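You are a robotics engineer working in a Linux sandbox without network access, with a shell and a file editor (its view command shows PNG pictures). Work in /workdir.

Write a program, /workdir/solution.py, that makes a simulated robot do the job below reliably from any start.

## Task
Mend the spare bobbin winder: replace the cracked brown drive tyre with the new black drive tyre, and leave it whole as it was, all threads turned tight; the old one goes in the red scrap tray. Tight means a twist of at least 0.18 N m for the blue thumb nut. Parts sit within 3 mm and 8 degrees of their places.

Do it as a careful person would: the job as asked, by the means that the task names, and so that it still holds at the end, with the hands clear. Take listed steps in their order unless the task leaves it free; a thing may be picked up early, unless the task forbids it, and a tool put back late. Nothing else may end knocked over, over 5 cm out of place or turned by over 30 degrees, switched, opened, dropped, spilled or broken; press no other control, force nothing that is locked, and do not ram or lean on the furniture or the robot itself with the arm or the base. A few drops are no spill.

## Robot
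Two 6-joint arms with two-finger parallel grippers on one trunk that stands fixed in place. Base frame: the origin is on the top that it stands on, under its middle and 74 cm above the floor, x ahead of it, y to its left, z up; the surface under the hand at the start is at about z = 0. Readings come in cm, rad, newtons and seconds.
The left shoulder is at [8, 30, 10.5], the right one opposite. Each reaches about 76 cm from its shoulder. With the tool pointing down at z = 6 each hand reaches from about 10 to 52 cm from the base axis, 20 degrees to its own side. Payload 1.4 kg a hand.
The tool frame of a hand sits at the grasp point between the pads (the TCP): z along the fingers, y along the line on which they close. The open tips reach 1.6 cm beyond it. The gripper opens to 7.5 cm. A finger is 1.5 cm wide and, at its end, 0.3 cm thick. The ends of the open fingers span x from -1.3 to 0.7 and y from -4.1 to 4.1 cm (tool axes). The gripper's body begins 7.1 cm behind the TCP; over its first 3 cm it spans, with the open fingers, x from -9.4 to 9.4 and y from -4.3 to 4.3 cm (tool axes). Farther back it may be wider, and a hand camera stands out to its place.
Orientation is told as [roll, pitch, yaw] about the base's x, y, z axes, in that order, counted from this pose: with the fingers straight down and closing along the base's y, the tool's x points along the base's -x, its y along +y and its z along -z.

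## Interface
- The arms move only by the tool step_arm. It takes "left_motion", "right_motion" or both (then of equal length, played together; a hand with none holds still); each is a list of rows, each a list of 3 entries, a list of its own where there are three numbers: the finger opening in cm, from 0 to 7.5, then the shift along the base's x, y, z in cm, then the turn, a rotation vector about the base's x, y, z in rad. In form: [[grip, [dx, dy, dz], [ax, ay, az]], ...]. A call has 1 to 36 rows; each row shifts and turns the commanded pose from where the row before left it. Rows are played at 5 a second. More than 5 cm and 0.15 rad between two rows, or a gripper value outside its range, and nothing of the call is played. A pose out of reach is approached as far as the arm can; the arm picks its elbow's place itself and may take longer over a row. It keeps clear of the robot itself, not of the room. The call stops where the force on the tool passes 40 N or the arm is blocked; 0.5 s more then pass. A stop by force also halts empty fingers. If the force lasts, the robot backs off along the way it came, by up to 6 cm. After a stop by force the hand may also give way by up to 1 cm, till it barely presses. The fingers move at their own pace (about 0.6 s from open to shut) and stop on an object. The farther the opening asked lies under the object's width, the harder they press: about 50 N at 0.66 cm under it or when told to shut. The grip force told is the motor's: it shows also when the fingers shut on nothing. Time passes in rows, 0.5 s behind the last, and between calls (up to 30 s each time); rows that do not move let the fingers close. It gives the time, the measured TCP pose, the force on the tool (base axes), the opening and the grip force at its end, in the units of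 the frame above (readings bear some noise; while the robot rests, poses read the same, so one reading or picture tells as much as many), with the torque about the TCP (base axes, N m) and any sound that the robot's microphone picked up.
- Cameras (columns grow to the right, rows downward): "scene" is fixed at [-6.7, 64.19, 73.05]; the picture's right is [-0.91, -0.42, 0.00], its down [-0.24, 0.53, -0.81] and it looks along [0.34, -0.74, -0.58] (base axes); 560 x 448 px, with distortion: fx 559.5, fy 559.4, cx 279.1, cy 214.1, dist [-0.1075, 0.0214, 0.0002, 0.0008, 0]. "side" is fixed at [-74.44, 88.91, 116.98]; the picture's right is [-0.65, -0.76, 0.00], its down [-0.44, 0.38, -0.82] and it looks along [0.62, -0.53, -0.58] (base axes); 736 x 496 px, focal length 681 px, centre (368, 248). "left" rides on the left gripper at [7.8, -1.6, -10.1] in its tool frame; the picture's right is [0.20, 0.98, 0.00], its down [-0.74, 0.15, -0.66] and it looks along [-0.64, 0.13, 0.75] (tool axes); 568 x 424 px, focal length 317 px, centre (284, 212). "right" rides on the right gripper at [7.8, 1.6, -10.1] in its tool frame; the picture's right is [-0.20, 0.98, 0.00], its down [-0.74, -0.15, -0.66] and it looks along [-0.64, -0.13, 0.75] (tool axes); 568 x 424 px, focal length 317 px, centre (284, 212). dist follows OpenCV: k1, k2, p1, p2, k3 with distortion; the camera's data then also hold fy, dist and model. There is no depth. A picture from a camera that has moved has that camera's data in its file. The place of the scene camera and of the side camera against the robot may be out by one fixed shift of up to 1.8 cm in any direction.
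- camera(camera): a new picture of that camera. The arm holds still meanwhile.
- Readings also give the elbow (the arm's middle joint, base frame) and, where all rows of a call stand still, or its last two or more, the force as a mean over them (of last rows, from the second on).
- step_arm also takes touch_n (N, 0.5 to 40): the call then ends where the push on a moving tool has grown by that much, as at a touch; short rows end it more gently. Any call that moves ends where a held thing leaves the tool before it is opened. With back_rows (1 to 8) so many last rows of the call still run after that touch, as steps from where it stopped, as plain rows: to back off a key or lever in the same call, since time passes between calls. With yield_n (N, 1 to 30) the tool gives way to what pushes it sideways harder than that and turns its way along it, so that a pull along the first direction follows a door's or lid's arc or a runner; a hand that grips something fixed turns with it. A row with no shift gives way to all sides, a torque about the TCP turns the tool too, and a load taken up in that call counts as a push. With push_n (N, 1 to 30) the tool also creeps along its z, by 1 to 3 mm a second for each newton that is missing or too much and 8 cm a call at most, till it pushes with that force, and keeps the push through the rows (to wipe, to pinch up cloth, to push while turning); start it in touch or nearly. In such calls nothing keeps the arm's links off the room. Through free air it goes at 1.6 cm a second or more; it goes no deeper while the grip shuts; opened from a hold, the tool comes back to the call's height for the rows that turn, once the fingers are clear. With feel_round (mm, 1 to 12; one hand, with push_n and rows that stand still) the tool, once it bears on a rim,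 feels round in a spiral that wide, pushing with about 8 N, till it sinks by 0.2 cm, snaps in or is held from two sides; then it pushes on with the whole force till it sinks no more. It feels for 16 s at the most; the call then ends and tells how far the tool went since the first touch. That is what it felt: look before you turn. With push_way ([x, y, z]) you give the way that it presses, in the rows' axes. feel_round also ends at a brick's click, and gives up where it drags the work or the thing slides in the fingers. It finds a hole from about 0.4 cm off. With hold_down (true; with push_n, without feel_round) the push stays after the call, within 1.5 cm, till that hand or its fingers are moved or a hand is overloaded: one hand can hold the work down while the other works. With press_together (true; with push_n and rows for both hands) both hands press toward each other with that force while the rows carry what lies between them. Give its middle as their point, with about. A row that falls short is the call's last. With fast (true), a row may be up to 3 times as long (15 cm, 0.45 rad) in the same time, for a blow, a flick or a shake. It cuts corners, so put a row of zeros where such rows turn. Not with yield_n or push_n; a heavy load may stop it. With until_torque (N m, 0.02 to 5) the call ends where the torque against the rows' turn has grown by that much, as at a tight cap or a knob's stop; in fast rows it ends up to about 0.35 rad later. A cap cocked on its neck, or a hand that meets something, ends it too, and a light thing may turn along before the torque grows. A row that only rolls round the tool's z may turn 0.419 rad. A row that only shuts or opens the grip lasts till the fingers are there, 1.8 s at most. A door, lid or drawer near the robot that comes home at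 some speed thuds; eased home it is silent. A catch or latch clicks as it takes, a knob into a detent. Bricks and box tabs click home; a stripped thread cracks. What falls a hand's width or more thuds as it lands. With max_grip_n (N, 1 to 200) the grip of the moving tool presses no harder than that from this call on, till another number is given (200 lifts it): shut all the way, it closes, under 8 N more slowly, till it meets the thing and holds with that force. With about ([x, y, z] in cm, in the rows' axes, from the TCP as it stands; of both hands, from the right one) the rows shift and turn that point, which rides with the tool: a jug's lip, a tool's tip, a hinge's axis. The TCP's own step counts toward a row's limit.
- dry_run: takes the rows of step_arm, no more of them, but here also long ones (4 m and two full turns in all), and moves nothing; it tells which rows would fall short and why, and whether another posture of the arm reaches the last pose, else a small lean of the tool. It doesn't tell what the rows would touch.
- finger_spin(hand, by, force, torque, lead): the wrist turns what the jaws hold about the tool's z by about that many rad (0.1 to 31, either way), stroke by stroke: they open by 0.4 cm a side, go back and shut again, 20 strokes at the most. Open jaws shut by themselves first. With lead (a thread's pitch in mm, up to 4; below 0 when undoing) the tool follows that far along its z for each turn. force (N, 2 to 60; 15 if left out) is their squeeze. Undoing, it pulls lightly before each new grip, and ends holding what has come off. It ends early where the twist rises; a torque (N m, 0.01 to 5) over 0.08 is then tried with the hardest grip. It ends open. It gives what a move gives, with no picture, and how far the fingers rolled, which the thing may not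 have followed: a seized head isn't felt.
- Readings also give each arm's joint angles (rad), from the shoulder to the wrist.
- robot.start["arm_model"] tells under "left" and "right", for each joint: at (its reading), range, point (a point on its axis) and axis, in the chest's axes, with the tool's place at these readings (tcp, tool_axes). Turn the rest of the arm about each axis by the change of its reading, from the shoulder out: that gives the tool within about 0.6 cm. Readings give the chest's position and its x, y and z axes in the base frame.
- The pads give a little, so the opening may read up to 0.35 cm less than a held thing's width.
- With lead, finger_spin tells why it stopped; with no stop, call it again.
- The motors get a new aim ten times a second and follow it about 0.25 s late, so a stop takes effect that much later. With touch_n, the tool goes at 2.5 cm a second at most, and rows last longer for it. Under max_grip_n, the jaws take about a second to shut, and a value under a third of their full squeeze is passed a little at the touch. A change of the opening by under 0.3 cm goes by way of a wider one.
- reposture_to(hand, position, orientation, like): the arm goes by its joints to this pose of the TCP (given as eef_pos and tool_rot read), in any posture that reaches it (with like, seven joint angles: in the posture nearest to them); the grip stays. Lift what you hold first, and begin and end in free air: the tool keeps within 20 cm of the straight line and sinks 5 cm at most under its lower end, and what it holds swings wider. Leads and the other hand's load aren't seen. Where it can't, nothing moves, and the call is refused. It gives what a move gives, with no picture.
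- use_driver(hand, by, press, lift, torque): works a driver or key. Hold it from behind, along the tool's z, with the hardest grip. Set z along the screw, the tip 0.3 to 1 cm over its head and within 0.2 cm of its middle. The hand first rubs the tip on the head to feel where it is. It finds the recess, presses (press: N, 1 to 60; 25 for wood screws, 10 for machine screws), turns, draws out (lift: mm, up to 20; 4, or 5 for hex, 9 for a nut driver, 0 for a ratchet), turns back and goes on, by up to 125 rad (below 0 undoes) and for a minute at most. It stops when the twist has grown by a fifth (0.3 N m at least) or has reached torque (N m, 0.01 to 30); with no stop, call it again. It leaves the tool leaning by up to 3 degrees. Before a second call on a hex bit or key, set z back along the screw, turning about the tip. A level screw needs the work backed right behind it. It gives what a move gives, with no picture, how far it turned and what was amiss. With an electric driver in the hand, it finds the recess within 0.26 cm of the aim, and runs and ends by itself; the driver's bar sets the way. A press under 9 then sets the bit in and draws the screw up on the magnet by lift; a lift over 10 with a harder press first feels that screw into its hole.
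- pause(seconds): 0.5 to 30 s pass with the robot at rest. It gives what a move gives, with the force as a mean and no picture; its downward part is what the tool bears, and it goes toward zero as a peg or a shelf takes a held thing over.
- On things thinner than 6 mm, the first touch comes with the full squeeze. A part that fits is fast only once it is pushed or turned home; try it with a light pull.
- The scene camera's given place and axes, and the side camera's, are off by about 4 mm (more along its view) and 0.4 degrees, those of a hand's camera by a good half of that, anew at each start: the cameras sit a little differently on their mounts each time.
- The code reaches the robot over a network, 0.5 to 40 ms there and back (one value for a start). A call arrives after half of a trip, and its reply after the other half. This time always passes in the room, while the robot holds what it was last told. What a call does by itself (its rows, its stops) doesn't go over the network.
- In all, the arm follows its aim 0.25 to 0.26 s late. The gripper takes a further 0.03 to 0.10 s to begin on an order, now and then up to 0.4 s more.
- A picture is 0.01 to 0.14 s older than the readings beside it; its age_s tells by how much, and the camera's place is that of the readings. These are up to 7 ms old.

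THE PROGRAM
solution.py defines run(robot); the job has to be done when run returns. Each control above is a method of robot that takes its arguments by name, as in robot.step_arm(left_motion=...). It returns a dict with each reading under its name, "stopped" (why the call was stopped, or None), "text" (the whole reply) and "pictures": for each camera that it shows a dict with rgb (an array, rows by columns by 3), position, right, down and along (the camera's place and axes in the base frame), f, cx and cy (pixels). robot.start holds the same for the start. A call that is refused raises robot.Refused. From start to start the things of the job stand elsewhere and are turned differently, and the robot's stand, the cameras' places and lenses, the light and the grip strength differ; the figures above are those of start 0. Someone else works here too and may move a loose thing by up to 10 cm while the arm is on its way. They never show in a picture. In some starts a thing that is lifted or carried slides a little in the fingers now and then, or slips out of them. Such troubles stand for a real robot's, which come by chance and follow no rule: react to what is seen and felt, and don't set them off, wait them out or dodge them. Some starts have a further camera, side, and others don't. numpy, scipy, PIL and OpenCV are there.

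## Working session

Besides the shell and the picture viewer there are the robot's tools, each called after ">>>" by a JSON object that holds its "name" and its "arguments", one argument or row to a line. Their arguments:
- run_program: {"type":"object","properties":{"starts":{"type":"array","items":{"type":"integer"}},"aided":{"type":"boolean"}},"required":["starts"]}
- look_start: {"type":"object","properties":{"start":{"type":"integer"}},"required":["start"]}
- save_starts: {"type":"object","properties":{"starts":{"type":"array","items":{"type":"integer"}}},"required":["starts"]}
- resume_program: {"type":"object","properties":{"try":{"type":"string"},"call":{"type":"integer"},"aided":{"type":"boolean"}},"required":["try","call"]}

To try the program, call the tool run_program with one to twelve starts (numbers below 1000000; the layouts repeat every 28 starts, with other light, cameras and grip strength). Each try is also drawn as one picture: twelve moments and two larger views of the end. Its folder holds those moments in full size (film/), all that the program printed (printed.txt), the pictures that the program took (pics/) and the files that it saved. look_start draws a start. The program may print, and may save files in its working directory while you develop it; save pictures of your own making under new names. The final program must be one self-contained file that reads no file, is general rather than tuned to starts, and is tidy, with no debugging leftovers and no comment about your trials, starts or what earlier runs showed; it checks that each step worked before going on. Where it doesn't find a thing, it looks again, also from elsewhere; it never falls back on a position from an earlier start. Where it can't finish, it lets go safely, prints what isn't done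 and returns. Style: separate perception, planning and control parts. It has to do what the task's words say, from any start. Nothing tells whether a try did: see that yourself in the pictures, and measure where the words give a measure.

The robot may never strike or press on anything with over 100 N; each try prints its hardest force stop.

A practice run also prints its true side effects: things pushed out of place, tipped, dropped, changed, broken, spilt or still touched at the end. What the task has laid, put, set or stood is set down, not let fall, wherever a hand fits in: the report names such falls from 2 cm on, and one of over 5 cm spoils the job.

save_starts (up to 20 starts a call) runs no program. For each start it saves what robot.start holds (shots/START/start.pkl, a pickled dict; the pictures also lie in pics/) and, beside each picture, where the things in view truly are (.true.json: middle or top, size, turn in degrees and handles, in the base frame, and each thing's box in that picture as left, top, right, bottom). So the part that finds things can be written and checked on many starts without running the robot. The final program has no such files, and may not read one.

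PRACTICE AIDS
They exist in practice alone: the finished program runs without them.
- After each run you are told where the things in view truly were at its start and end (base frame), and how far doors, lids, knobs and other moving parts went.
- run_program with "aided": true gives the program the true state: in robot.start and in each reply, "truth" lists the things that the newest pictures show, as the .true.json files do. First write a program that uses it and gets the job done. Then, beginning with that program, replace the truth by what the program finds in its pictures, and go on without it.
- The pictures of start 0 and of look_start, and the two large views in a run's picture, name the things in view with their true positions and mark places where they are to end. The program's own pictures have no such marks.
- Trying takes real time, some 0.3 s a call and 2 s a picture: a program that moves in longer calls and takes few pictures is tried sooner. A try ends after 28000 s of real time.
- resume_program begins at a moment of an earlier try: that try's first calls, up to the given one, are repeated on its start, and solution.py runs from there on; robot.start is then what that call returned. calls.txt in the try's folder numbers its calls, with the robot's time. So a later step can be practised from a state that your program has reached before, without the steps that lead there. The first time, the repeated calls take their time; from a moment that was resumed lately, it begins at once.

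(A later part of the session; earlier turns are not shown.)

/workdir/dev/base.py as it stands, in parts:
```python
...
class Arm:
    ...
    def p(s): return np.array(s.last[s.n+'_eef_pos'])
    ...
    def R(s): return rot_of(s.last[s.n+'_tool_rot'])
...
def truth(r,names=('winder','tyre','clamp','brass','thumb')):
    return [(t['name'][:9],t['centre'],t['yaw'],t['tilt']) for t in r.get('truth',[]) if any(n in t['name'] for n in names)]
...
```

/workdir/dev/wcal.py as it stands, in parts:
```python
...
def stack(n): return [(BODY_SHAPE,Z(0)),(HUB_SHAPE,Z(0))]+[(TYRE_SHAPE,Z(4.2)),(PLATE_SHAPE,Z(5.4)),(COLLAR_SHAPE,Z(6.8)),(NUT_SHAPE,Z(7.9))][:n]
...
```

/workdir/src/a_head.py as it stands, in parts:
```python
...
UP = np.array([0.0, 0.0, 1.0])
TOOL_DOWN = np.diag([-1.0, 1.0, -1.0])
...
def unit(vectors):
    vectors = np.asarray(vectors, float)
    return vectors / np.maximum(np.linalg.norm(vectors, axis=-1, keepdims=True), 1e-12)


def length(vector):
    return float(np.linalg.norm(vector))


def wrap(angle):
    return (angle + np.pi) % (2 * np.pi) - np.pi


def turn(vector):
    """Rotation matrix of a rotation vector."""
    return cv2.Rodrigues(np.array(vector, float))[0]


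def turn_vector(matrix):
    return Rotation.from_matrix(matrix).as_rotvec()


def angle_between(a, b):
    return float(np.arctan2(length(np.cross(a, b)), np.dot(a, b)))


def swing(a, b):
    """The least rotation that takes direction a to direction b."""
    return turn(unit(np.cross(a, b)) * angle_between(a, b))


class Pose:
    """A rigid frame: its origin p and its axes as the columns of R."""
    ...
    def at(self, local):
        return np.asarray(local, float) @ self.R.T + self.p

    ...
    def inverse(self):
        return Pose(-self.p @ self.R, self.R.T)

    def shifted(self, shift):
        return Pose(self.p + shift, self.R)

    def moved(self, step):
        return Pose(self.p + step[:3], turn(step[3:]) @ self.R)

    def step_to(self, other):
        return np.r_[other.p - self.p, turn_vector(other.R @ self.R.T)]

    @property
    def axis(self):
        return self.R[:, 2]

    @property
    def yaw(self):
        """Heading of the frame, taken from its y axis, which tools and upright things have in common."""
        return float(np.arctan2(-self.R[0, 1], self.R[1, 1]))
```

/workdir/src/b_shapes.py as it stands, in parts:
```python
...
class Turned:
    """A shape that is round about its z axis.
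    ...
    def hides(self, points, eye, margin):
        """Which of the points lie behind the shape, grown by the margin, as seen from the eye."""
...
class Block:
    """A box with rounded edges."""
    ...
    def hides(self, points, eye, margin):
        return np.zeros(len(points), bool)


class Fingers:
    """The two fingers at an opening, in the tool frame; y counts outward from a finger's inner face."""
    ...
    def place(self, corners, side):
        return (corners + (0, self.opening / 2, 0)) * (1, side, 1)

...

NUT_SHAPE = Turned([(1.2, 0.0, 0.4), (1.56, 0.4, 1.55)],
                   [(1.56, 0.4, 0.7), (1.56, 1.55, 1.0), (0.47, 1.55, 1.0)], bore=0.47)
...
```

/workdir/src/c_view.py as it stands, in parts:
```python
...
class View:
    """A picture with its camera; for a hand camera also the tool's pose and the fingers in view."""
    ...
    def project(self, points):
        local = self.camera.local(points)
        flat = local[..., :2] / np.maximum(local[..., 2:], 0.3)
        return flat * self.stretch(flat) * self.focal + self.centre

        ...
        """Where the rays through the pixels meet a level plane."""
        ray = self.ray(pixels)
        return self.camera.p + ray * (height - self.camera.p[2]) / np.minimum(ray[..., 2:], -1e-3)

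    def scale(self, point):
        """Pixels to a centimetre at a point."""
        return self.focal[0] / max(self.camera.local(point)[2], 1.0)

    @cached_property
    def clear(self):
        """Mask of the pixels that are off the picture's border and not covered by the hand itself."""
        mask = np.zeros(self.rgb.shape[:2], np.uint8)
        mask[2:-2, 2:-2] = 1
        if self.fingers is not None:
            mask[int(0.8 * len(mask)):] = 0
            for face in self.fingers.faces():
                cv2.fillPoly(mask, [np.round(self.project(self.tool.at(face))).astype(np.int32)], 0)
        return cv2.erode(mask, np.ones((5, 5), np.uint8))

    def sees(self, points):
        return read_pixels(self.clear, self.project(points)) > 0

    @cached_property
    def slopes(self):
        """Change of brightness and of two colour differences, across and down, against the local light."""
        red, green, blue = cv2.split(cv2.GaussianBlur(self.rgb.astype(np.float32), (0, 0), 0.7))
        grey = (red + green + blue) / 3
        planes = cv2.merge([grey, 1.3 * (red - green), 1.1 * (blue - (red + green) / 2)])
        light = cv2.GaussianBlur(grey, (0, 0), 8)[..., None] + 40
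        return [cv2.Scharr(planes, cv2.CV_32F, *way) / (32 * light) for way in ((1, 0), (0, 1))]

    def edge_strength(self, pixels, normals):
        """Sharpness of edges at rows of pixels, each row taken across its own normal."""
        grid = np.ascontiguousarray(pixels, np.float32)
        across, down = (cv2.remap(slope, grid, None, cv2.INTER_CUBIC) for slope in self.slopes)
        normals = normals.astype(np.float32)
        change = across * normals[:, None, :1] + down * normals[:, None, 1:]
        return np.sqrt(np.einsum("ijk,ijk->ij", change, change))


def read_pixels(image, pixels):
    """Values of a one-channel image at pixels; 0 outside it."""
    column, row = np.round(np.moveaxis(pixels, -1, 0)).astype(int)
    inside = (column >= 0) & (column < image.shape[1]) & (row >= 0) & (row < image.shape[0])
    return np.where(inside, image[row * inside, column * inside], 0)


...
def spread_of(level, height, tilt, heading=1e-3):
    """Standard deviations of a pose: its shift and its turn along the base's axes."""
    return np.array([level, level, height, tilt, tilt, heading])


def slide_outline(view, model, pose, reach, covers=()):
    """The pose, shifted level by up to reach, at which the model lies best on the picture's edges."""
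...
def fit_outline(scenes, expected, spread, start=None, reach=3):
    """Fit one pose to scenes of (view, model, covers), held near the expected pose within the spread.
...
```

```bash
cd /workdir; df -h . | tail -1; python3 - <<'E'
s=open('src/a_head.py').read()
i=s.index('    @property\n    def yaw')
s=s[:i]+'''    @property
    def yaw(self):
        level = swing(self.axis, UP) @ self.R
        return float(np.arctan2(level[1, 0], level[0, 0]))


def upright(point, yaw=0.0, axis=UP):
    """The frame at a point that is turned by yaw and then leans its z to the axis."""
    return Pose(point, swing(UP, axis) @ turn(yaw * UP))


def raised(height):
    return Pose(height * UP)


def level_distance(a, b):
    return length(np.subtract(a[:2], b[:2]))


'''
open('src/a_head.py','w').write(s)
s=open('src/b_shapes.py').read()
i=s.index('NUT_SHAPE =')
s=s[:i]+'''NUT_SHAPE = Turned([(1.2, 0.0, 0.39), (1.56, 0.39, 1.44)],
                   [(1.565, 0.39, 0.7), (1.57, 1.44, 1.0), (0.44, 1.49, 1.0)], bore=0.45)
COLLAR_SHAPE = Turned([(1.0, 0.05, 1.03)], [(1.0, 0.05, 0.7), (1.0, 1.03, 1.0), (0.45, 1.03, 1.0)], bore=0.45)
PLATE_SHAPE = Turned([(2.3, 0.0, 0.25), (1.2, 0.25, 1.28)],
                     [(2.316, 0.25, 1.0), (1.21, 1.28, 0.4), (0.46, 1.33, 1.0)], bore=0.46)
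TYRE_SHAPE = Turned([(2.5, 0.0, 1.16), (2.8, 0.22, 0.87)],
                    [(2.8, 0.22, 1.0), (2.81, 0.87, 1.0), (1.53, 1.16, 1.0), (1.53, 0.0, 0.5)], bore=1.53)
HUB_SHAPE = Turned([(2.2, 3.8, 4.12), (1.37, 4.12, 5.13), (0.39, 5.13, 8.56)],
                   [(2.24, 4.12, 0.5), (1.374, 5.13, 0.3), (0.397, 8.56, 0.5)])
BOBBIN_SHAPE = Turned([(1.05, 4.35, 4.45)], [(1.05, 4.45, 0.5)])
BODY_SHAPE = Block((2.2, 0.0, 1.62), (13.73, 8.52, 3.04), 0.68)

MAT_TOP = 1.2
BODY_HEIGHT = 3.15
HUB_HEIGHT = 5.3
SPINDLE_HEIGHT = 8.7
THREAD_PITCH = 0.125
BOBBIN_PLACE = Pose((7.0, 1.4, 0.0))
TRAY_SIZE = (12.0, 10.0)
TRAY_FLOOR, TRAY_HEIGHT = 0.4, 2.2


@dataclass(frozen=True)
class Part:
    name: str
    shape: Turned
    colour: str
    seat: float        # height of its underside over the winder's foot when it is in place
    width: float       # across the band by which it is gripped
    tip_height: float  # of the fingertips over its underside when it is gripped


NUT = Part("blue thumb nut", NUT_SHAPE, "blue", 7.9, 3.15, 0.25)
COLLAR = Part("brass collar", COLLAR_SHAPE, "brass", 6.8, 2.0, 0.15)
PLATE = Part("clamp plate", PLATE_SHAPE, "steel", 5.4, 2.4, 0.45)
OLD_TYRE = Part("cracked brown tyre", TYRE_SHAPE, "brown", 4.2, 5.6, 0.1)
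NEW_TYRE = Part("new black tyre", TYRE_SHAPE, "black", 4.2, 5.6, 0.1)


def winder_model(stack):
    """The winder with a stack on it (part: height); its origin is the foot of the spindle's axis."""
    fixed = [(BODY_SHAPE, Pose()), (HUB_SHAPE, Pose()), (BOBBIN_SHAPE, BOBBIN_PLACE)]
    return fixed + [(part.shape, raised(height)) for part, height in stack.items()]


'''
open('src/b_shapes.py','w').write(s)
s=open('src/c_view.py').read()
s=s.replace('''    def edge_strength(self''','''    @cached_property
    def colours(self):
        """Masks of the colours that matter, with the green mat as the reference for tint and brightness."""
        red, green, blue = cv2.split(np.log(cv2.GaussianBlur(self.rgb.astype(np.float32), (0, 0), 1.0) + 6))
        warm, cold, bright = red - green, blue - green, (red + green + blue) / 3 - 4.45
        mat = (warm < -0.22) & (cold < -0.05)
        if mat.sum() > 1500:
            warm = warm - np.clip(np.median(warm[mat]) + 0.35, -0.08, 0.08)
            cold = cold - np.clip(np.median(cold[mat]) + 0.18, -0.1, 0.1)
            bright = bright - np.median(bright[mat])
        neutral = (np.abs(warm) < 0.17) & (np.abs(cold) < 0.2)
        return {
            "green": (warm < -0.17) & (cold < 0.0) & (cold > -0.5),
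            "blue": (warm < -0.2) & (cold > 0.38),
            "red": (warm > 0.6) & (cold > -0.45),
            "brass": (warm > -0.1) & (warm < 0.6) & (cold < -0.62),
            "brown": (warm > 0.16) & (warm < 0.6) & (cold < -0.25) & (cold > -0.7),
            "black": neutral & (bright < -0.15),
            "steel": neutral & (cold > -0.05),
            "grey": neutral & (bright > -0.2),
        }

    def edge_strength(self''')
open('src/c_view.py','w').write(s)
E
cat > src/d_find.py <<'E'
# ======================================================================================================
# Perception: finding things
# ======================================================================================================

CELL = 0.3
CELLS = np.stack(np.meshgrid(np.arange(0, 60, CELL), np.arange(-45, 45, CELL), indexing="ij"), -1)
WINDER_QUALITY, PART_QUALITY = 0.55, 0.45


def from_above(view, colour, height, covers=()):
    """Which cells of the table, taken at a height, the view sees, and which of these have the colour."""
    points = np.dstack([CELLS, np.full(CELLS.shape[:2], height)])
    pixels = view.project(points)
    seen = read_pixels(view.clear, pixels) > 0
    seen &= np.linalg.norm(CELLS - view.camera.p[:2], axis=2) < 2.5 * (view.camera.p[2] - height)
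    for shape, pose in covers:
        seen[seen] = ~shape.hides(pose.local(points[seen]), pose.local(view.camera.p), 0.3)
    return seen, seen & (read_pixels(view.colours[colour], pixels) > 0)


def cell_sums(mask, kernel):
    return cv2.filter2D(mask.astype(np.float32), -1, kernel.astype(np.float32), borderType=cv2.BORDER_CONSTANT)


def kernel_cells(radius):
    steps = CELL * np.arange(-int(radius / CELL) - 1, int(radius / CELL) + 2)
    return np.meshgrid(steps, steps, indexing="ij")


def ring_kernel(inner, outer):
    radius = np.hypot(*kernel_cells(outer))
    ring = (radius >= inner) & (radius <= outer)
    return ring / ring.sum()


def spot_part(view, part, underside):
    """Likely places of a part, as (score, point): patches of its colour and size, the best first."""
    shape = part.shape
    seen, match = from_above(view, part.colour, underside + 0.6 * shape.height)
    face, around = ring_kernel(shape.bore, shape.radius), ring_kernel(shape.radius + 0.7, shape.radius + 1.7)
    score = cell_sums(match, face) / np.maximum(cell_sums(seen, face), 0.75)
    score -= cell_sums(match, around) / np.maximum(cell_sums(seen, around), 0.1)
    found = []
    while len(found) < 3 and score.max() > 0.4:
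        cell = np.unravel_index(np.argmax(score), score.shape)
        found.append((float(score[cell]), np.r_[CELLS[cell], underside]))
        score[np.linalg.norm(CELLS - CELLS[cell], axis=2) < 2 * shape.radius + 1] = 0
    return found


def spot_tray(view, covers=()):
    """The pose of the red tray's foot, and the share of the tray that is in view; None if it isn't seen."""
    seen, red = from_above(view, "red", MAT_TOP + TRAY_HEIGHT - 0.3, covers)
    filled = cv2.morphologyEx(red.astype(np.uint8), cv2.MORPH_CLOSE, np.ones((5, 5), np.uint8)) > 0
    evidence, (x, y), best = 2.0 * filled - 0.7 * (seen & ~filled), kernel_cells(8), None
    for yaw in np.arange(0, np.pi, np.pi / 24):
        along, across = x * np.cos(yaw) + y * np.sin(yaw), y * np.cos(yaw) - x * np.sin(yaw)
        kernel = (np.abs(along) < TRAY_SIZE[0] / 2) & (np.abs(across) < TRAY_SIZE[1] / 2)
        score = cell_sums(evidence, kernel / kernel.sum() / 2)
        cell = np.unravel_index(np.argmax(score), score.shape)
        if best is None or score[cell] > best[0]:
            best = float(score[cell]), upright(np.r_[CELLS[cell], MAT_TOP], yaw)
    return best if best[0] > 0.25 else None


def colour_share(view, part, pose, covers=()):
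    """How much of what can be seen of a part at this pose has the part's colour."""
    angle = np.linspace(0, 2 * np.pi, 40, endpoint=False)
    radius, _, top = max(part.shape.drums)
    points = pose.at(np.c_[0.9 * radius * np.cos(angle), 0.9 * radius * np.sin(angle), np.full(40, top)])
    shown = view.sees(points)
    for shape, frame in covers:
        shown &= ~shape.hides(frame.local(points), frame.local(view.camera.p), 0.02)
    return float(read_pixels(view.colours[part.colour], view.project(points[shown])).mean()) if shown.sum() > 3 else 0.0


def track(view, model, expected, spread, enough, covers=()):
    """Fit a model near its expected pose, and in a wider field if that fit isn't good enough."""
    fit = fit_outline([(view, model, covers)], expected, spread)
    if fit.quality < enough:
        start = slide_outline(view, model, expected, 1.5, covers)
        wider = fit_outline([(view, model, covers)], start, 2 * spread, reach=5)
        fit = wider if wider.quality > fit.quality + 0.02 else fit
    return fit


def acquire_part(view, part, near, within, covers=()):
    """Find a loose part in a close view, however it leans; None if it isn't there."""
    for _, point in spot_part(view, part, near[2]):
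        if level_distance(point, near) > within:
            continue
        model, middle = [(part.shape, Pose())], point + 0.6 * part.shape.height * UP
        axes = [UP] + [unit((0.4 * np.cos(a), 0.4 * np.sin(a), 1)) for a in np.arange(6) * np.pi / 3]
        fits = []
        for axis in axes:
            guess = slide_outline(view, model, upright(middle - 0.6 * part.shape.height * axis, 0, axis), 0.8, covers)
            fits.append(fit_outline([(view, model, covers)], guess, spread_of(1.0, 0.6, 0.05 if axis is UP else 0.2), reach=5))
            if fits[0].quality > 0.7:
                break
        best = max(fits, key=lambda fit: fit.quality + 0.04 * (fit is fits[0]))
        if best.quality > PART_QUALITY and colour_share(view, part, best.pose, covers) > 0.5:
            return best.pose
    return None


def acquire_winder(view, stack, foot):
    """Find the winder, whichever way it is turned, with its spindle standing about at foot."""
    corners = np.array([(x, y, BODY_HEIGHT) for x in np.linspace(-4, 8.4, 12) for y in np.linspace(-3.6, 3.6, 7)])

    def greyness(yaw):
        points = upright(foot, yaw).at(corners)
        pixels = view.project(points[view.sees(points)])
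        return read_pixels(view.colours["grey"], pixels).sum() - 4.0 * read_pixels(view.colours["green"], pixels).sum()

    yaws = np.arange(0, 2 * np.pi, np.pi / 36)
    scores = np.array([greyness(yaw) for yaw in yaws])
    model, fits = winder_model(stack), []
    for _ in range(4):
        yaw = yaws[np.argmax(scores)]
        scores[np.abs(wrap(yaws - yaw)) < 0.5] = -np.inf
        guess = slide_outline(view, model, upright(foot, yaw), 1.5)
        fit = fit_outline([(view, model, ())], guess, spread_of(1.0, 0.6, 0.07, 0.15), reach=8)
        fits.append(fit_outline([(view, model, ())], guess, spread_of(1.0, 0.6, 0.07, 0.15), fit.pose, reach=5))
    best = max(fits, key=lambda fit: fit.quality * fit.samples ** 0.3)
    return best.pose if best.quality > WINDER_QUALITY and best.samples > 150 else None


E
cat > src/e_plan.py <<'E'
# ======================================================================================================
# Planning
# ======================================================================================================

# The grip frame sits between the fingertips, z up along a held part's axis, x away from the camera.
# The tool leans against it so that the wrist stands over the part, which spares the wrist's range.
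GRIP_SLANT = 0.22
GRIP = Pose((-0.04, 0.0, 1.72), turn((0, GRIP_SLANT, 0)) @ TOOL_DOWN)
WIDE_OPEN = 7.5
JOINT_MARGIN = 0.07


class Arm:
    """An arm's kinematics, and what is known of how its true pose departs from the one it reads."""

    MOVING = [0, 1, 3, 4, 5, 6]

    def __init__(self, model, chest):
        self.points = np.array(model["point"])[self.MOVING] + chest
        self.axes = unit(np.array(model["axis"])[self.MOVING])
        self.rest = np.array(model["at"])[self.MOVING]
        self.ranges = np.array(model["range"])[self.MOVING]
        self.rest_tool = Pose(np.add(model["tcp"], chest), np.transpose(model["tool_axes"]))
        self.base = self.points[0]
        wrist = self.points[5] + self.axes[5] * np.dot(self.points[4] - self.points[5], self.axes[5])
        self.wrist = self.rest_tool.local(wrist)
        self.links = np.linalg.norm(np.diff(np.vstack([self.points[1:4], wrist]), axis=0), axis=1)
        self.rest_bends = self.bends(self.rest_tool)
        self.shift, self.lean = np.zeros(3), np.zeros(3)

    def bearing(self, point):
        return float(np.arctan2(point[1] - self.base[1], point[0] - self.base[0]))

    def lean_at(self, point):
        return turn(turn(self.bearing(point) * UP) @ self.lean)

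    def true_tool(self, read):
        return Pose(read.p + self.shift, self.lean_at(read.p) @ read.R)

    def read_tool(self, grip):
        tool = grip @ GRIP.inverse()
        return Pose(tool.p - self.shift, self.lean_at(tool.p - self.shift).T @ tool.R)

    def correct(self, read, truth):
        """Take it from now on that the tool, when it reads as given, is at the true pose."""
        self.shift = truth.p - read.p
        self.lean = turn(-self.bearing(read.p) * UP) @ turn_vector(truth.R @ read.R.T)

    def bends(self, tool):
        """The joints' angles, up to their zeros and senses, that give a tool pose; None if out of reach."""
        upper, fore, neck = self.links
        wrist = tool.at(self.wrist)
        bearing = self.bearing(wrist)
        axes = turn(-bearing * UP) @ tool.R
        dip = np.arctan2(axes[0, 2], axes[2, 2]) % (2 * np.pi)
        out = level_distance(wrist, self.base) - level_distance(self.points[1], self.base) - neck * np.sin(dip)
        up = wrist[2] - self.points[1, 2] - neck * np.cos(dip)
        fold = (out ** 2 + up ** 2 - upper ** 2 - fore ** 2) / (2 * upper * fore)
        if abs(fold) > 0.97:
            return None
        elbow = np.arccos(fold)
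        shoulder = np.arctan2(out, up) - np.arctan2(fore * np.sin(elbow), upper + fore * fold)
        back = np.array([np.cos(dip), 0, -np.sin(dip)])
        roll = np.arctan2(back @ axes[:, 1], back @ axes[:, 0])
        return np.array([bearing * self.axes[0, 2], shoulder, elbow, dip - shoulder - elbow, np.arcsin(axes[1, 2]), roll])

    def margin(self, grip):
        """How far the joints stay from their ends at a pose of the grip; below 0 where it can't be reached."""
        bends = self.bends(self.read_tool(grip))
        if bends is None:
            return -1.0
        joints = self.rest + bends - self.rest_bends
        return float(np.min([joints - self.ranges[:, 0], self.ranges[:, 1] - joints])) - JOINT_MARGIN

    def eased(self, grip, pivot=None):
        """The pose, leaned toward the shoulder about the pivot as far as it takes to reach it."""
        pivot = grip.p if pivot is None else pivot
        sideways = turn(self.bearing(grip.p) * UP)[:, 1]
        for angle in np.arange(0, 0.8, 0.04):
            lean = turn(-angle * sideways)
            leaned = Pose(pivot + lean @ (grip.p - pivot), lean @ grip.R)
            if self.margin(leaned) > -JOINT_MARGIN / 2:
                return leaned
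        return grip

    def jacobian(self, joints):
        """Shift and turn of the tool for a small turn of each joint."""
        frame, points, axes = Pose(), [], []
        for point, axis, angle in zip(self.points, self.axes, joints - self.rest):
            points.append(frame.at(point))
            axes.append(frame.R @ axis)
            frame = frame @ Pose(point, turn(axis * angle)) @ Pose(-point)
        return np.c_[np.cross(axes, frame.at(self.rest_tool.p) - np.array(points)), axes].T


def hand_hull(opening, held=None):
    """Points on the outside of the fingers, the gripper, the camera and a held part, in the grip frame."""
    points = [(x, y, -8.5) for x in (6.3, 9.4) for y in (-3, 0, 3)]
    for z, back, thick in ((1.6, -0.8, 0.3), (0.2, -1.8, 0.5), (-1.2, -3.1, 0.8), (-3.0, -4.7, 1.6), (-5.1, -6.6, 2.5)):
        points += [(x, side * (opening / 2 + y), z) for x in np.linspace(back, 0.6, 4) for y in (0, thick) for side in (-1, 1)]
    points += [(x, y * max(opening / 2 + 2.5, 4.3), -6.6) for x in np.linspace(-9.4, 0.6, 6) for y in np.linspace(-1, 1, 7)]
    points = GRIP.local(points)
    if held is not None:
        angle = np.arange(12) * np.pi / 6
        rim = held.part.shape.radius * np.c_[np.cos(angle), np.sin(angle), 0 * angle]
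        points = np.vstack([points, held.pose.at(rim)])
    return points


@dataclass
class Obstacle:
    """An upright prism over a rectangle that is grown by a radius."""
    pose: Pose
    half: tuple
    radius: float
    top: float

    def distance(self, points):
        local = (points[..., :2] - self.pose.p[:2]) @ self.pose.R[:2, :2]
        return np.linalg.norm(np.maximum(np.abs(local) - self.half, 0), axis=-1) - self.radius


ROBOT_ITSELF = [Obstacle(Pose(), (0, 0), 5.5, 60.0), Obstacle(Pose((6, 30, 0)), (0, 0), 6.5, 18.0),
                Obstacle(Pose((6, -30, 0)), (0, 0), 6.5, 18.0)]


class Bench:
    """Where things were last seen."""

    def __init__(self):
        self.winder = self.tray = None
        self.stack = {part: part.seat for part in (OLD_TYRE, PLATE, COLLAR, NUT)}
        self.loose = {}
        self.bare_mat = np.zeros(CELLS.shape[:2], bool)

    def on_spindle(self, height):
        return self.winder @ raised(height)

    def obstacles(self, but=()):
        found = [Obstacle(Pose(pose.p), (0, 0), part.shape.radius,
                          pose.p[2] + part.shape.height + part.shape.radius * length(pose.axis[:2]))
                 for part, pose in self.loose.items() if part not in but]
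        if self.tray is not None and "tray" not in but:
            found.append(Obstacle(self.tray, np.divide(TRAY_SIZE, 2), 0.0, MAT_TOP + TRAY_HEIGHT))
        if self.winder is not None and "winder" not in but:
            foot = self.winder.p[2]
            found += [Obstacle(self.winder @ Pose(BODY_SHAPE.middle), BODY_SHAPE.half[:2], 0.0, foot + BODY_HEIGHT + 0.5),
                      Obstacle(self.winder @ BOBBIN_PLACE, (0, 0), 1.1, foot + 5.4),
                      Obstacle(self.winder, (0, 0), HUB_SHAPE.radius, foot + HUB_HEIGHT),
                      Obstacle(self.winder, (0, 0), 0.8, foot + SPINDLE_HEIGHT)]
            found += [Obstacle(self.winder, (0, 0), part.shape.radius, foot + height + part.shape.height + 0.15)
                      for part, height in self.stack.items()]
        return found


def room(points, obstacles):
    """The least clearance between points and obstacles."""
    return min(float(np.maximum(thing.distance(points), points[:, 2] - thing.top).min()) for thing in obstacles)


def lift_needed(points, obstacles, beside=2.2, above=1.2):
    """How far the points must rise to pass over the obstacles."""
    return max([0.0] + [float(np.max((thing.top + above - points[:, 2]) * (thing.distance(points) < beside)))
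                        for thing in obstacles])


def plan_route(arm, start, goal, hull, obstacles):
    """Waypoints that rise from the start, pass low over what is in the way, and come down on the goal."""
    twists = [wrap(pose.yaw - arm.bearing(pose.p)) for pose in (start, goal)]
    count = 2 + int(max(level_distance(start.p, goal.p) / 1.5, abs(twists[1] - twists[0]) / 0.12))
    poses = []
    for share in np.linspace(0, 1, count):
        point = start.p + share * (goal.p - start.p)
        yaw = arm.bearing(point) + twists[0] + share * (twists[1] - twists[0])
        poses.append(upright(point, yaw, unit(start.axis + share * (goal.axis - start.axis))))
    heights = np.array([pose.p[2] + lift_needed(pose.at(hull), obstacles) for pose in poses])
    heights = np.minimum(np.maximum.accumulate(heights), np.maximum.accumulate(heights[::-1])[::-1])
    return [arm.eased(Pose(np.r_[pose.p[:2], height], pose.R)) for pose, height in zip(poses, heights)] + [goal]


def plan_grasp(arm, place, hull, obstacles, yaws=None):
    """The best way to turn the grip at a place, as (score, pose); None if no way is in reach and clear."""
    best, bearing = None, arm.bearing(place.p)
    for yaw in bearing + np.linspace(-1.8, 1.8, 19) if yaws is None else yaws:
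        grip = upright(place.p, yaw, place.axis)
        margin = min(arm.margin(grip.shifted(rise * UP + 1.5 * unit(place.p - arm.base))) for rise in (0, 5))
        margin = min(margin, arm.margin(grip))
        if margin < 0:
            continue
        clearance = room(grip.at(hull), obstacles + ROBOT_ITSELF)
        score = min(clearance, 2.5) + 6 * min(margin, 0.2) - 0.3 * abs(wrap(yaw - bearing)) - 8 * abs(grip.R[2, 1])
        if clearance > 0.15 and (best is None or score > best[0]):
            best = score, grip
    return best


def plan_strokes(arm, winder):
    """The widest range of the grip's yaw in which the arm reaches the whole length of the spindle."""
    bearing = arm.bearing(winder.p)
    best, run = (bearing, bearing), []
    for yaw in bearing + np.arange(-1.8, 1.81, 0.1):
        if all(arm.margin(upright(winder.at(height * UP), yaw, winder.axis)) > 0 for height in (4.0, SPINDLE_HEIGHT + 1.2)):
            run.append(yaw)
            if run[-1] - run[0] > best[1] - best[0]:
                best = run[0], run[-1]
        else:
            run = []
    return best


def plan_parking(bench, arms, part):
    """A bare spot of the mat near the winder at which all the arms can grip the part; None if there is none."""
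    obstacles, hull = bench.obstacles(but=(part,)), hand_hull(part.width + 2.2)
    bare = cv2.morphologyEx(bench.bare_mat.astype(np.uint8), cv2.MORPH_CLOSE, np.ones((3, 3), np.uint8))
    free = CELL * cv2.distanceTransform(bare, cv2.DIST_L2, 5)
    for thing in obstacles:
        free = np.minimum(free, thing.distance(CELLS))
    spots, free = CELLS[::4, ::4].reshape(-1, 2), free[::4, ::4].ravel() - part.shape.radius
    merit = np.minimum(free, 3.5) - 0.1 * np.linalg.norm(spots - bench.winder.p[:2], axis=1)
    for arm in arms:
        merit -= 0.25 * np.maximum(np.linalg.norm(spots - arm.base[:2], axis=1) - 40, 0)
    choices = []
    for index in [index for index in np.argsort(-merit) if free[index] > 0.8][:150]:
        grasps = [plan_grasp(arm, Pose(np.r_[spots[index], MAT_TOP + part.tip_height]), hull, obstacles) for arm in arms]
        if all(grasps):
            choices.append((merit[index] + min(grasp[0] for grasp in grasps), index))
        if len(choices) == 20:
            break
    return np.r_[spots[max(choices)[1]], MAT_TOP] if choices else None


def plan_view(arm, point, height, hull, obstacles):
    """A pose of the grip, about so high over a point, from which the camera sees it clear of the fingers."""
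    best, bearing = None, arm.bearing(point)
    for twist in np.linspace(-1.6, 1.6, 9):
        ahead = turn((bearing + twist) * UP)[:, 0]
        grip = arm.eased(upright(point + height * UP - (0.6 * height - 3.8) * ahead, bearing + twist), point)
        grip = grip.shifted(lift_needed(grip.at(hull), obstacles) * UP)
        grip = arm.eased(grip)
        score = (min(room(grip.at(hull), ROBOT_ITSELF), 4.0) - 0.5 * abs(twist) - 4 * angle_between(grip.axis, UP)
                 - 0.3 * abs(grip.p[2] - point[2] - height) - 20 * (arm.margin(grip) < -JOINT_MARGIN / 2))
        if best is None or score > best[0]:
            best = score, grip
    return best[1]


E
cat > src/f_hand.py <<'E'
# ======================================================================================================
# Control: one hand
# ======================================================================================================

class Setback(Exception):
    """A step didn't work and may be tried again."""


@dataclass
class Held:
    part: Part
    pose: Pose  # in the grip frame


class Hand:
    """Moves one grip frame, allowing for the soft joints, and takes that hand's pictures."""

    ROW_SHIFT, ROW_TURN, MOST_ROWS = 2.0, 0.14, 36

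    def __init__(self, robot, side):
        self.robot, self.side, self.reply = robot, side, robot.start
        self.arm = Arm(robot.start["arm_model"][side], np.array(robot.start["chest position"]))
        self.opening, self.held = WIDE_OPEN, None
        self.home = self.pose
        camera = self.read_tool.inverse() @ View(robot.start["pictures"][side]).camera
        self.mount = Pose((7.81, np.copysign(1.62, camera.p[1]), -10.03), camera.R)
        self.friction = np.full(6, 0.005)  # how far each joint trails its command
        self.trail = np.zeros(6)           # how far it is reckoned to trail just now
        self.lead = np.zeros(6)            # the step from where the tool reads to where it is told to be

    def reading(self, name):
        return np.array(self.reply[f"{self.side}_{name}"], float)

    @property
    def read_tool(self):
        return Pose(self.reading("eef_pos"), Rotation.from_euler("xyz", self.reading("tool_rot")).as_matrix() @ TOOL_DOWN)

    @property
    def pose(self):
        return self.arm.true_tool(self.read_tool) @ GRIP

    @property
    def joints(self):
        return self.reading("joint angles")[Arm.MOVING]

    @property
    def width(self):
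        return float(self.reading("gripper_width"))

    @property
    def strain(self):
        """The part of the lead that friction doesn't explain: the hand presses that way."""
        return self.lead - self.arm.jacobian(self.joints) @ self.trail

    @property
    def hull(self):
        return hand_hull(self.width, self.held)

    @property
    def covers(self):
        return [(self.held.part.shape, self.pose @ self.held.pose)] if self.held else []

    def picture(self):
        return self.robot.camera(camera=self.side)["pictures"][self.side]

    def look(self):
        return View(self.picture(), self.arm.true_tool(self.read_tool), self.width, self.mount)

    def play(self, steps, **options):
        """Play steps of the tool's command; tells whether they all ran."""
        for first in range(0, len(steps), self.MOST_ROWS):
            batch, before = np.array(steps[first:first + self.MOST_ROWS]), self.read_tool
            rows = [[float(self.opening), step[:3].tolist(), step[3:].tolist()] for step in batch]
            self.reply = self.robot.step_arm(**{f"{self.side}_motion": rows}, **options)
            for change in batch @ np.linalg.pinv(self.arm.jacobian(self.joints)).T:
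                self.trail = np.clip(self.trail + change, -self.friction, self.friction)
            measured = before.step_to(self.read_tool)
            self.lead[:3] += batch[:, :3].sum(0) - measured[:3]
            aim = turn(self.lead[3:]) @ before.R
            for step in batch:
                aim = turn(step[3:]) @ aim
            self.lead[3:] = turn_vector(aim @ self.read_tool.R.T)
            cut_short = self.reply["stopped"] is not None or "out of reach" in self.reply["text"]
            if cut_short:
                self.lead, self.trail = np.zeros(6), np.zeros(6)
            if self.held and self.width < self.held.part.width - 0.7:
                raise Setback(f"the {self.held.part.name} slipped out of the fingers")
            if cut_short:
                return False
        return True

    def split(self, step):
        count = int(max(length(step[:3]) / self.ROW_SHIFT, length(step[3:]) / self.ROW_TURN)) + 1
        return [step / count] * count

    def steps_through(self, poses):
        tools = [self.read_tool] + [self.arm.read_tool(pose) for pose in poses]
        return [step for a, b in zip(tools, tools[1:]) for step in self.split(a.step_to(b))]

    def unload(self):
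        """Note that the hand is in free air, where only friction holds it off its command."""
        self.lead = self.arm.jacobian(self.joints) @ self.trail

    def follow(self, poses):
        """Go through free air by way of the poses."""
        if not self.play(self.split(-self.lead) + self.steps_through(poses) + [np.zeros(6)]):
            if length(self.pose.p - poses[-1].p) > 1.5:
                raise Setback(f"the {self.side} arm stopped on its way ({self.reply['stopped'] or 'out of reach'})")
        self.unload()

    def nudge(self, step):
        """Make a small step of the grip, with the command led ahead by what friction will swallow."""
        jacobian = self.arm.jacobian(self.joints)
        tool_step = self.read_tool.step_to(self.arm.read_tool(self.pose.moved(step)))
        change = np.linalg.pinv(jacobian) @ tool_step
        slack = (np.sign(change) * self.friction - self.trail) * np.minimum(np.abs(change) / 0.002, 1.0)
        self.play(self.split(tool_step + 0.8 * jacobian @ slack))

    def push(self, shift):
        self.play(self.split(np.r_[shift, 0, 0, 0]))

    def relax(self):
        """Bring the command back to where the hand is, so that it presses on nothing."""
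        self.play(self.split(-self.lead))

    def twist(self, angle, centre, axis, pitch=0.0, pace=ROW_TURN, **options):
        """Turn the grip about an axis through a centre, following a right-hand thread of that pitch."""
        start, poses = self.pose, []
        for part in np.linspace(0, angle, int(abs(angle) / (0.97 * pace)) + 2)[1:]:
            spin = turn(axis * part)
            poses.append(Pose(centre + spin @ (start.p - centre) + axis * pitch * part / (2 * np.pi), spin @ start.R))
        return self.play(self.steps_through(poses), **options)

    def set_opening(self, opening, **options):
        self.opening = float(np.clip(opening, 0, WIDE_OPEN))
        self.play([np.zeros(6)], **options)

    def close_on(self, part, pose, squeeze):
        """Shut the fingers on a part that was seen at the pose."""
        self.set_opening(0, max_grip_n=squeeze)
        if not -0.5 < self.width - part.width < 0.25:
            self.set_opening(part.width + 2)
            raise Setback(f"the fingers didn't close on the {part.name}")
        inside = self.pose.inverse() @ pose
        self.held = Held(part, Pose(inside.p * (1, 0, 1), inside.R))

    def let_go(self, gap=2.0):
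        part, self.held = self.held.part, None
        self.set_opening(part.width + gap)

    def calibrate(self):
        """Measure the joints' friction, and how the camera sits against the fingers."""
        change = 0.04 * np.array([1, -1, 1, -0.8, 0.8, 1])
        trails = []
        for sense in (1, -1, 1, -1):
            before = self.joints
            self.play(self.split(self.arm.jacobian(before + sense * change / 2) @ (sense * change / 4)) * 4)
            trails.append((np.abs(change) - np.abs(self.joints - before)) / 2)
        self.friction = np.clip(np.mean(trails[1:], 0), 0.002, 0.02)
        self.trail = -np.sign(change) * self.friction
        self.unload()
        scenes = []
        for opening in (2.0, 4.5, WIDE_OPEN):
            self.set_opening(opening)
            scenes.append((View(self.picture(), Pose(), mount=self.mount), [(Fingers(self.width), Pose())], ()))
        fit = fit_outline(scenes, Pose(), spread_of(0.2, 0.2, 0.003, 0.003), reach=8)
        if fit.quality > 0.5:
            self.mount = fit.pose.inverse() @ self.mount


E
```

```text
/dev/vda        252G  1.7G   80G   2% /
```

```bash
cd /workdir; ls; ls src dev runs; wc -l src/*; cat src/a_head.py src/b_shapes.py
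```

```text
dev
pics
runs
shots
solution.py
src
start0
summ.py
dev:
base.py
e1.py
e2.py
e3.py
e4.py
fcal.py
lib.py
mont.py
ov1.py
scal.py
show.py
wcal.py

runs:
003_start0
004_start0
005_start0
006_start15

src:
a_head.py
b_shapes.py
c_view.py
d_find.py
e_plan.py
f_hand.py
  107 src/a_head.py
  155 src/b_shapes.py
  221 src/c_view.py
  127 src/d_find.py
  246 src/e_plan.py
  170 src/f_hand.py
 1026 total
"""Replace the drive tyre of the spare bobbin winder.

The hands take the thumb nut, the collar, the clamp plate and the old tyre off the spindle, lay the
old tyre in the scrap tray, and build the stack up again round the new tyre.

The arms are soft and read their pose only roughly, so every grasp and every fit is steered by the
hand cameras: the known outlines of the parts are fitted to the pictures.

Lengths are in cm and angles in rad, in the base frame unless a name says otherwise.
"""
from dataclasses import dataclass
from functools import cached_property

import cv2
import numpy as np
from scipy.spatial.transform import Rotation

UP = np.array([0.0, 0.0, 1.0])
TOOL_DOWN = np.diag([-1.0, 1.0, -1.0])


# ======================================================================================================
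# Geometry
# ======================================================================================================

def unit(vectors):
    vectors = np.asarray(vectors, float)
    return vectors / np.maximum(np.linalg.norm(vectors, axis=-1, keepdims=True), 1e-12)


def length(vector):
    return float(np.linalg.norm(vector))


def wrap(angle):
    return (angle + np.pi) % (2 * np.pi) - np.pi


def turn(vector):
    """Rotation matrix of a rotation vector."""
    return cv2.Rodrigues(np.array(vector, float))[0]


def turn_vector(matrix):
    return Rotation.from_matrix(matrix).as_rotvec()


def angle_between(a, b):
    return float(np.arctan2(length(np.cross(a, b)), np.dot(a, b)))


def swing(a, b):
    """The least rotation that takes direction a to direction b."""
    return turn(unit(np.cross(a, b)) * angle_between(a, b))


class Pose:
    """A rigid frame: its origin p and its axes as the columns of R."""

    def __init__(self, p=(0, 0, 0), R=None):
        self.p = np.array(p, float)
        self.R = np.eye(3) if R is None else np.array(R, float)

    def __matmul__(self, other):
        return Pose(self.at(other.p), self.R @ other.R)

    def at(self, local):
        return np.asarray(local, float) @ self.R.T + self.p

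    def local(self, points):
        return (np.asarray(points, float) - self.p) @ self.R

    def inverse(self):
        return Pose(-self.p @ self.R, self.R.T)

    def shifted(self, shift):
        return Pose(self.p + shift, self.R)

    def moved(self, step):
        return Pose(self.p + step[:3], turn(step[3:]) @ self.R)

    def step_to(self, other):
        return np.r_[other.p - self.p, turn_vector(other.R @ self.R.T)]

    @property
    def axis(self):
        return self.R[:, 2]

    @property
    def yaw(self):
        level = swing(self.axis, UP) @ self.R
        return float(np.arctan2(level[1, 0], level[0, 0]))


def upright(point, yaw=0.0, axis=UP):
    """The frame at a point that is turned by yaw and then leans its z to the axis."""
    return Pose(point, swing(UP, axis) @ turn(yaw * UP))


def raised(height):
    return Pose(height * UP)


def level_distance(a, b):
    return length(np.subtract(a[:2], b[:2]))


# ======================================================================================================
# Perception: shapes
# ======================================================================================================

def line_samples(start, end, weight, spacing=0.2):
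    """Edge samples along a straight line, as rows of point, tangent and weight."""
    start, end = np.asarray(start, float), np.asarray(end, float)
    count = max(1, int(length(end - start) / spacing))
    points = start + np.outer((np.arange(count) + 0.5) / count, end - start)
    return np.c_[points, np.tile(np.r_[unit(end - start), weight], (count, 1))]


class Turned:
    """A shape that is round about its z axis.

    drums: (radius, bottom, top) of the cylinders it is stacked from; rims: (radius, height, weight) of
    the circles that show as edges; bore: radius of the hole through it.
    """

    def __init__(self, drums, rims, bore=0.0):
        self.drums, self.rims, self.bore = drums, rims, bore
        self.radius = max(drum[0] for drum in drums)
        self.height = max(drum[2] for drum in drums)

    def edges(self, eye):
        rows = []
        for radius, height, weight in self.rims:
            angle = np.linspace(0, 2 * np.pi, int(16 + 32 * radius), endpoint=False)
            cos, sin, one = np.cos(angle), np.sin(angle), np.ones_like(angle)
            rows.append(np.c_[radius * cos, radius * sin, height * one, -sin, cos, 0 * one, weight * one])
        for radius, bottom, top in self.drums:
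            if length(eye[:2]) > 1.5 * radius and top - bottom > 0.5:
                for side in (-1, 1):
                    angle = np.arctan2(eye[1], eye[0]) + side * np.arccos(radius / length(eye[:2]))
                    x, y = radius * np.cos(angle), radius * np.sin(angle)
                    rows.append(line_samples((x, y, bottom), (x, y, top), 0.7))
        return np.vstack(rows)

    def hides(self, points, eye, margin):
        """Which of the points lie behind the shape, grown by the margin, as seen from the eye."""
        way = eye - points
        rise = np.where(np.abs(way[:, 2]) < 1e-6, 1e-6, way[:, 2])
        nearest = -np.sum(points[:, :2] * way[:, :2], 1) / np.maximum(np.sum(way[:, :2] ** 2, 1), 1e-9)

        def radius_at(share):
            return np.linalg.norm(points[:, :2] + share[:, None] * way[:, :2], axis=1)

        hidden = np.zeros(len(points), bool)
        for radius, bottom, top in self.drums:
            ends = np.stack([bottom - margin - points[:, 2], top + margin - points[:, 2]]) / rise
            first, last = np.clip(np.sort(ends, axis=0), 0, 1)
            meets = radius_at(np.clip(nearest, first, last)) < radius + margin
            through = np.maximum(radius_at(first), radius_at(last)) < self.bore - margin
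            hidden |= (last > first) & meets & ~through
        return hidden


class Block:
    """A box with rounded edges."""

    def __init__(self, middle, size, rounding):
        self.middle, self.half, self.rounding = np.array(middle, float), np.array(size) / 2, rounding

    def edges(self, eye):
        core, rows = self.half - self.rounding, []
        for along, across in ((0, [1, 2]), (1, [0, 2]), (2, [0, 1])):
            for signs in ((1, 1), (1, -1), (-1, 1), (-1, -1)):
                corner = self.middle[across] + core[across] * signs
                sight = eye[across] - corner
                for side in (-1, 1):
                    angle = np.arctan2(sight[1], sight[0]) + side * np.arccos(min(1, self.rounding / length(sight)))
                    normal = np.array([np.cos(angle), np.sin(angle)])
                    if np.all(normal * signs >= 0):
                        start, end = self.middle - core, self.middle + core
                        start[across] = end[across] = corner + self.rounding * normal
                        on_ground = along != 2 and signs[1] < 0
                        rows.append(line_samples(start, end, 0.4 if on_ground else 1.0))
        return np.vstack(rows)

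    def hides(self, points, eye, margin):
        return np.zeros(len(points), bool)


class Fingers:
    """The two fingers at an opening, in the tool frame; y counts outward from a finger's inner face."""

    OUTER = np.array([(0.57, 2.39, -6.0), (0.57, 2.39, -5.12), (0.57, 0.74, -1.19), (0.54, 0.26, 1.61)])
    INNER = np.array([(0.34, 0.02, 1.61), (-0.71, -0.05, 1.37), (-5.24, 0.21, -3.74)])
    ROOT = np.array([(0.55, 0.0, -6.1), (0.55, 0.0, -7.5), (0.3, 2.5, -7.5)])

    def __init__(self, opening):
        self.opening = opening

    def place(self, corners, side):
        return (corners + (0, self.opening / 2, 0)) * (1, side, 1)

    def faces(self):
        front = np.vstack([self.OUTER, self.INNER[:1], self.ROOT])
        inner = np.vstack([self.INNER, (-6.0, 0.0, -6.1), self.ROOT[:1]])
        return [self.place(face, side) for face in (front, inner) for side in (-1, 1)]

    def edges(self, eye):
        lines = [self.place(self.OUTER[1:], side) for side in (-1, 1)]
        lines += [self.place(self.INNER, side) for side in (-1, 1) if self.opening / 2 - side * eye[1] > 1.9]
        return np.vstack([line_samples(a, b, 1.0, 0.1)[1:-1] for line in lines for a, b in zip(line, line[1:])])

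    def hides(self, points, eye, margin):
        return np.zeros(len(points), bool)


NUT_SHAPE = Turned([(1.2, 0.0, 0.39), (1.56, 0.39, 1.44)],
                   [(1.565, 0.39, 0.7), (1.57, 1.44, 1.0), (0.44, 1.49, 1.0)], bore=0.45)
COLLAR_SHAPE = Turned([(1.0, 0.05, 1.03)], [(1.0, 0.05, 0.7), (1.0, 1.03, 1.0), (0.45, 1.03, 1.0)], bore=0.45)
PLATE_SHAPE = Turned([(2.3, 0.0, 0.25), (1.2, 0.25, 1.28)],
                     [(2.316, 0.25, 1.0), (1.21, 1.28, 0.4), (0.46, 1.33, 1.0)], bore=0.46)
TYRE_SHAPE = Turned([(2.5, 0.0, 1.16), (2.8, 0.22, 0.87)],
                    [(2.8, 0.22, 1.0), (2.81, 0.87, 1.0), (1.53, 1.16, 1.0), (1.53, 0.0, 0.5)], bore=1.53)
HUB_SHAPE = Turned([(2.2, 3.8, 4.12), (1.37, 4.12, 5.13), (0.39, 5.13, 8.56)],
                   [(2.24, 4.12, 0.5), (1.374, 5.13, 0.3), (0.397, 8.56, 0.5)])
BOBBIN_SHAPE = Turned([(1.05, 4.35, 4.45)], [(1.05, 4.45, 0.5)])
BODY_SHAPE = Block((2.2, 0.0, 1.62), (13.73, 8.52, 3.04), 0.68)

MAT_TOP = 1.2
BODY_HEIGHT = 3.15
HUB_HEIGHT = 5.3
SPINDLE_HEIGHT = 8.7
THREAD_PITCH = 0.125
BOBBIN_PLACE = Pose((7.0, 1.4, 0.0))
TRAY_SIZE = (12.0, 10.0)
TRAY_FLOOR, TRAY_HEIGHT = 0.4, 2.2


@dataclass(frozen=True)
class Part:
    name: str
    shape: Turned
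    colour: str
    seat: float        # height of its underside over the winder's foot when it is in place
    width: float       # across the band by which it is gripped
    tip_height: float  # of the fingertips over its underside when it is gripped


NUT = Part("blue thumb nut", NUT_SHAPE, "blue", 7.9, 3.15, 0.25)
COLLAR = Part("brass collar", COLLAR_SHAPE, "brass", 6.8, 2.0, 0.15)
PLATE = Part("clamp plate", PLATE_SHAPE, "steel", 5.4, 2.4, 0.45)
OLD_TYRE = Part("cracked brown tyre", TYRE_SHAPE, "brown", 4.2, 5.6, 0.1)
NEW_TYRE = Part("new black tyre", TYRE_SHAPE, "black", 4.2, 5.6, 0.1)


def winder_model(stack):
    """The winder with a stack on it (part: height); its origin is the foot of the spindle's axis."""
    fixed = [(BODY_SHAPE, Pose()), (HUB_SHAPE, Pose()), (BOBBIN_SHAPE, BOBBIN_PLACE)]
    return fixed + [(part.shape, raised(height)) for part, height in stack.items()]
```

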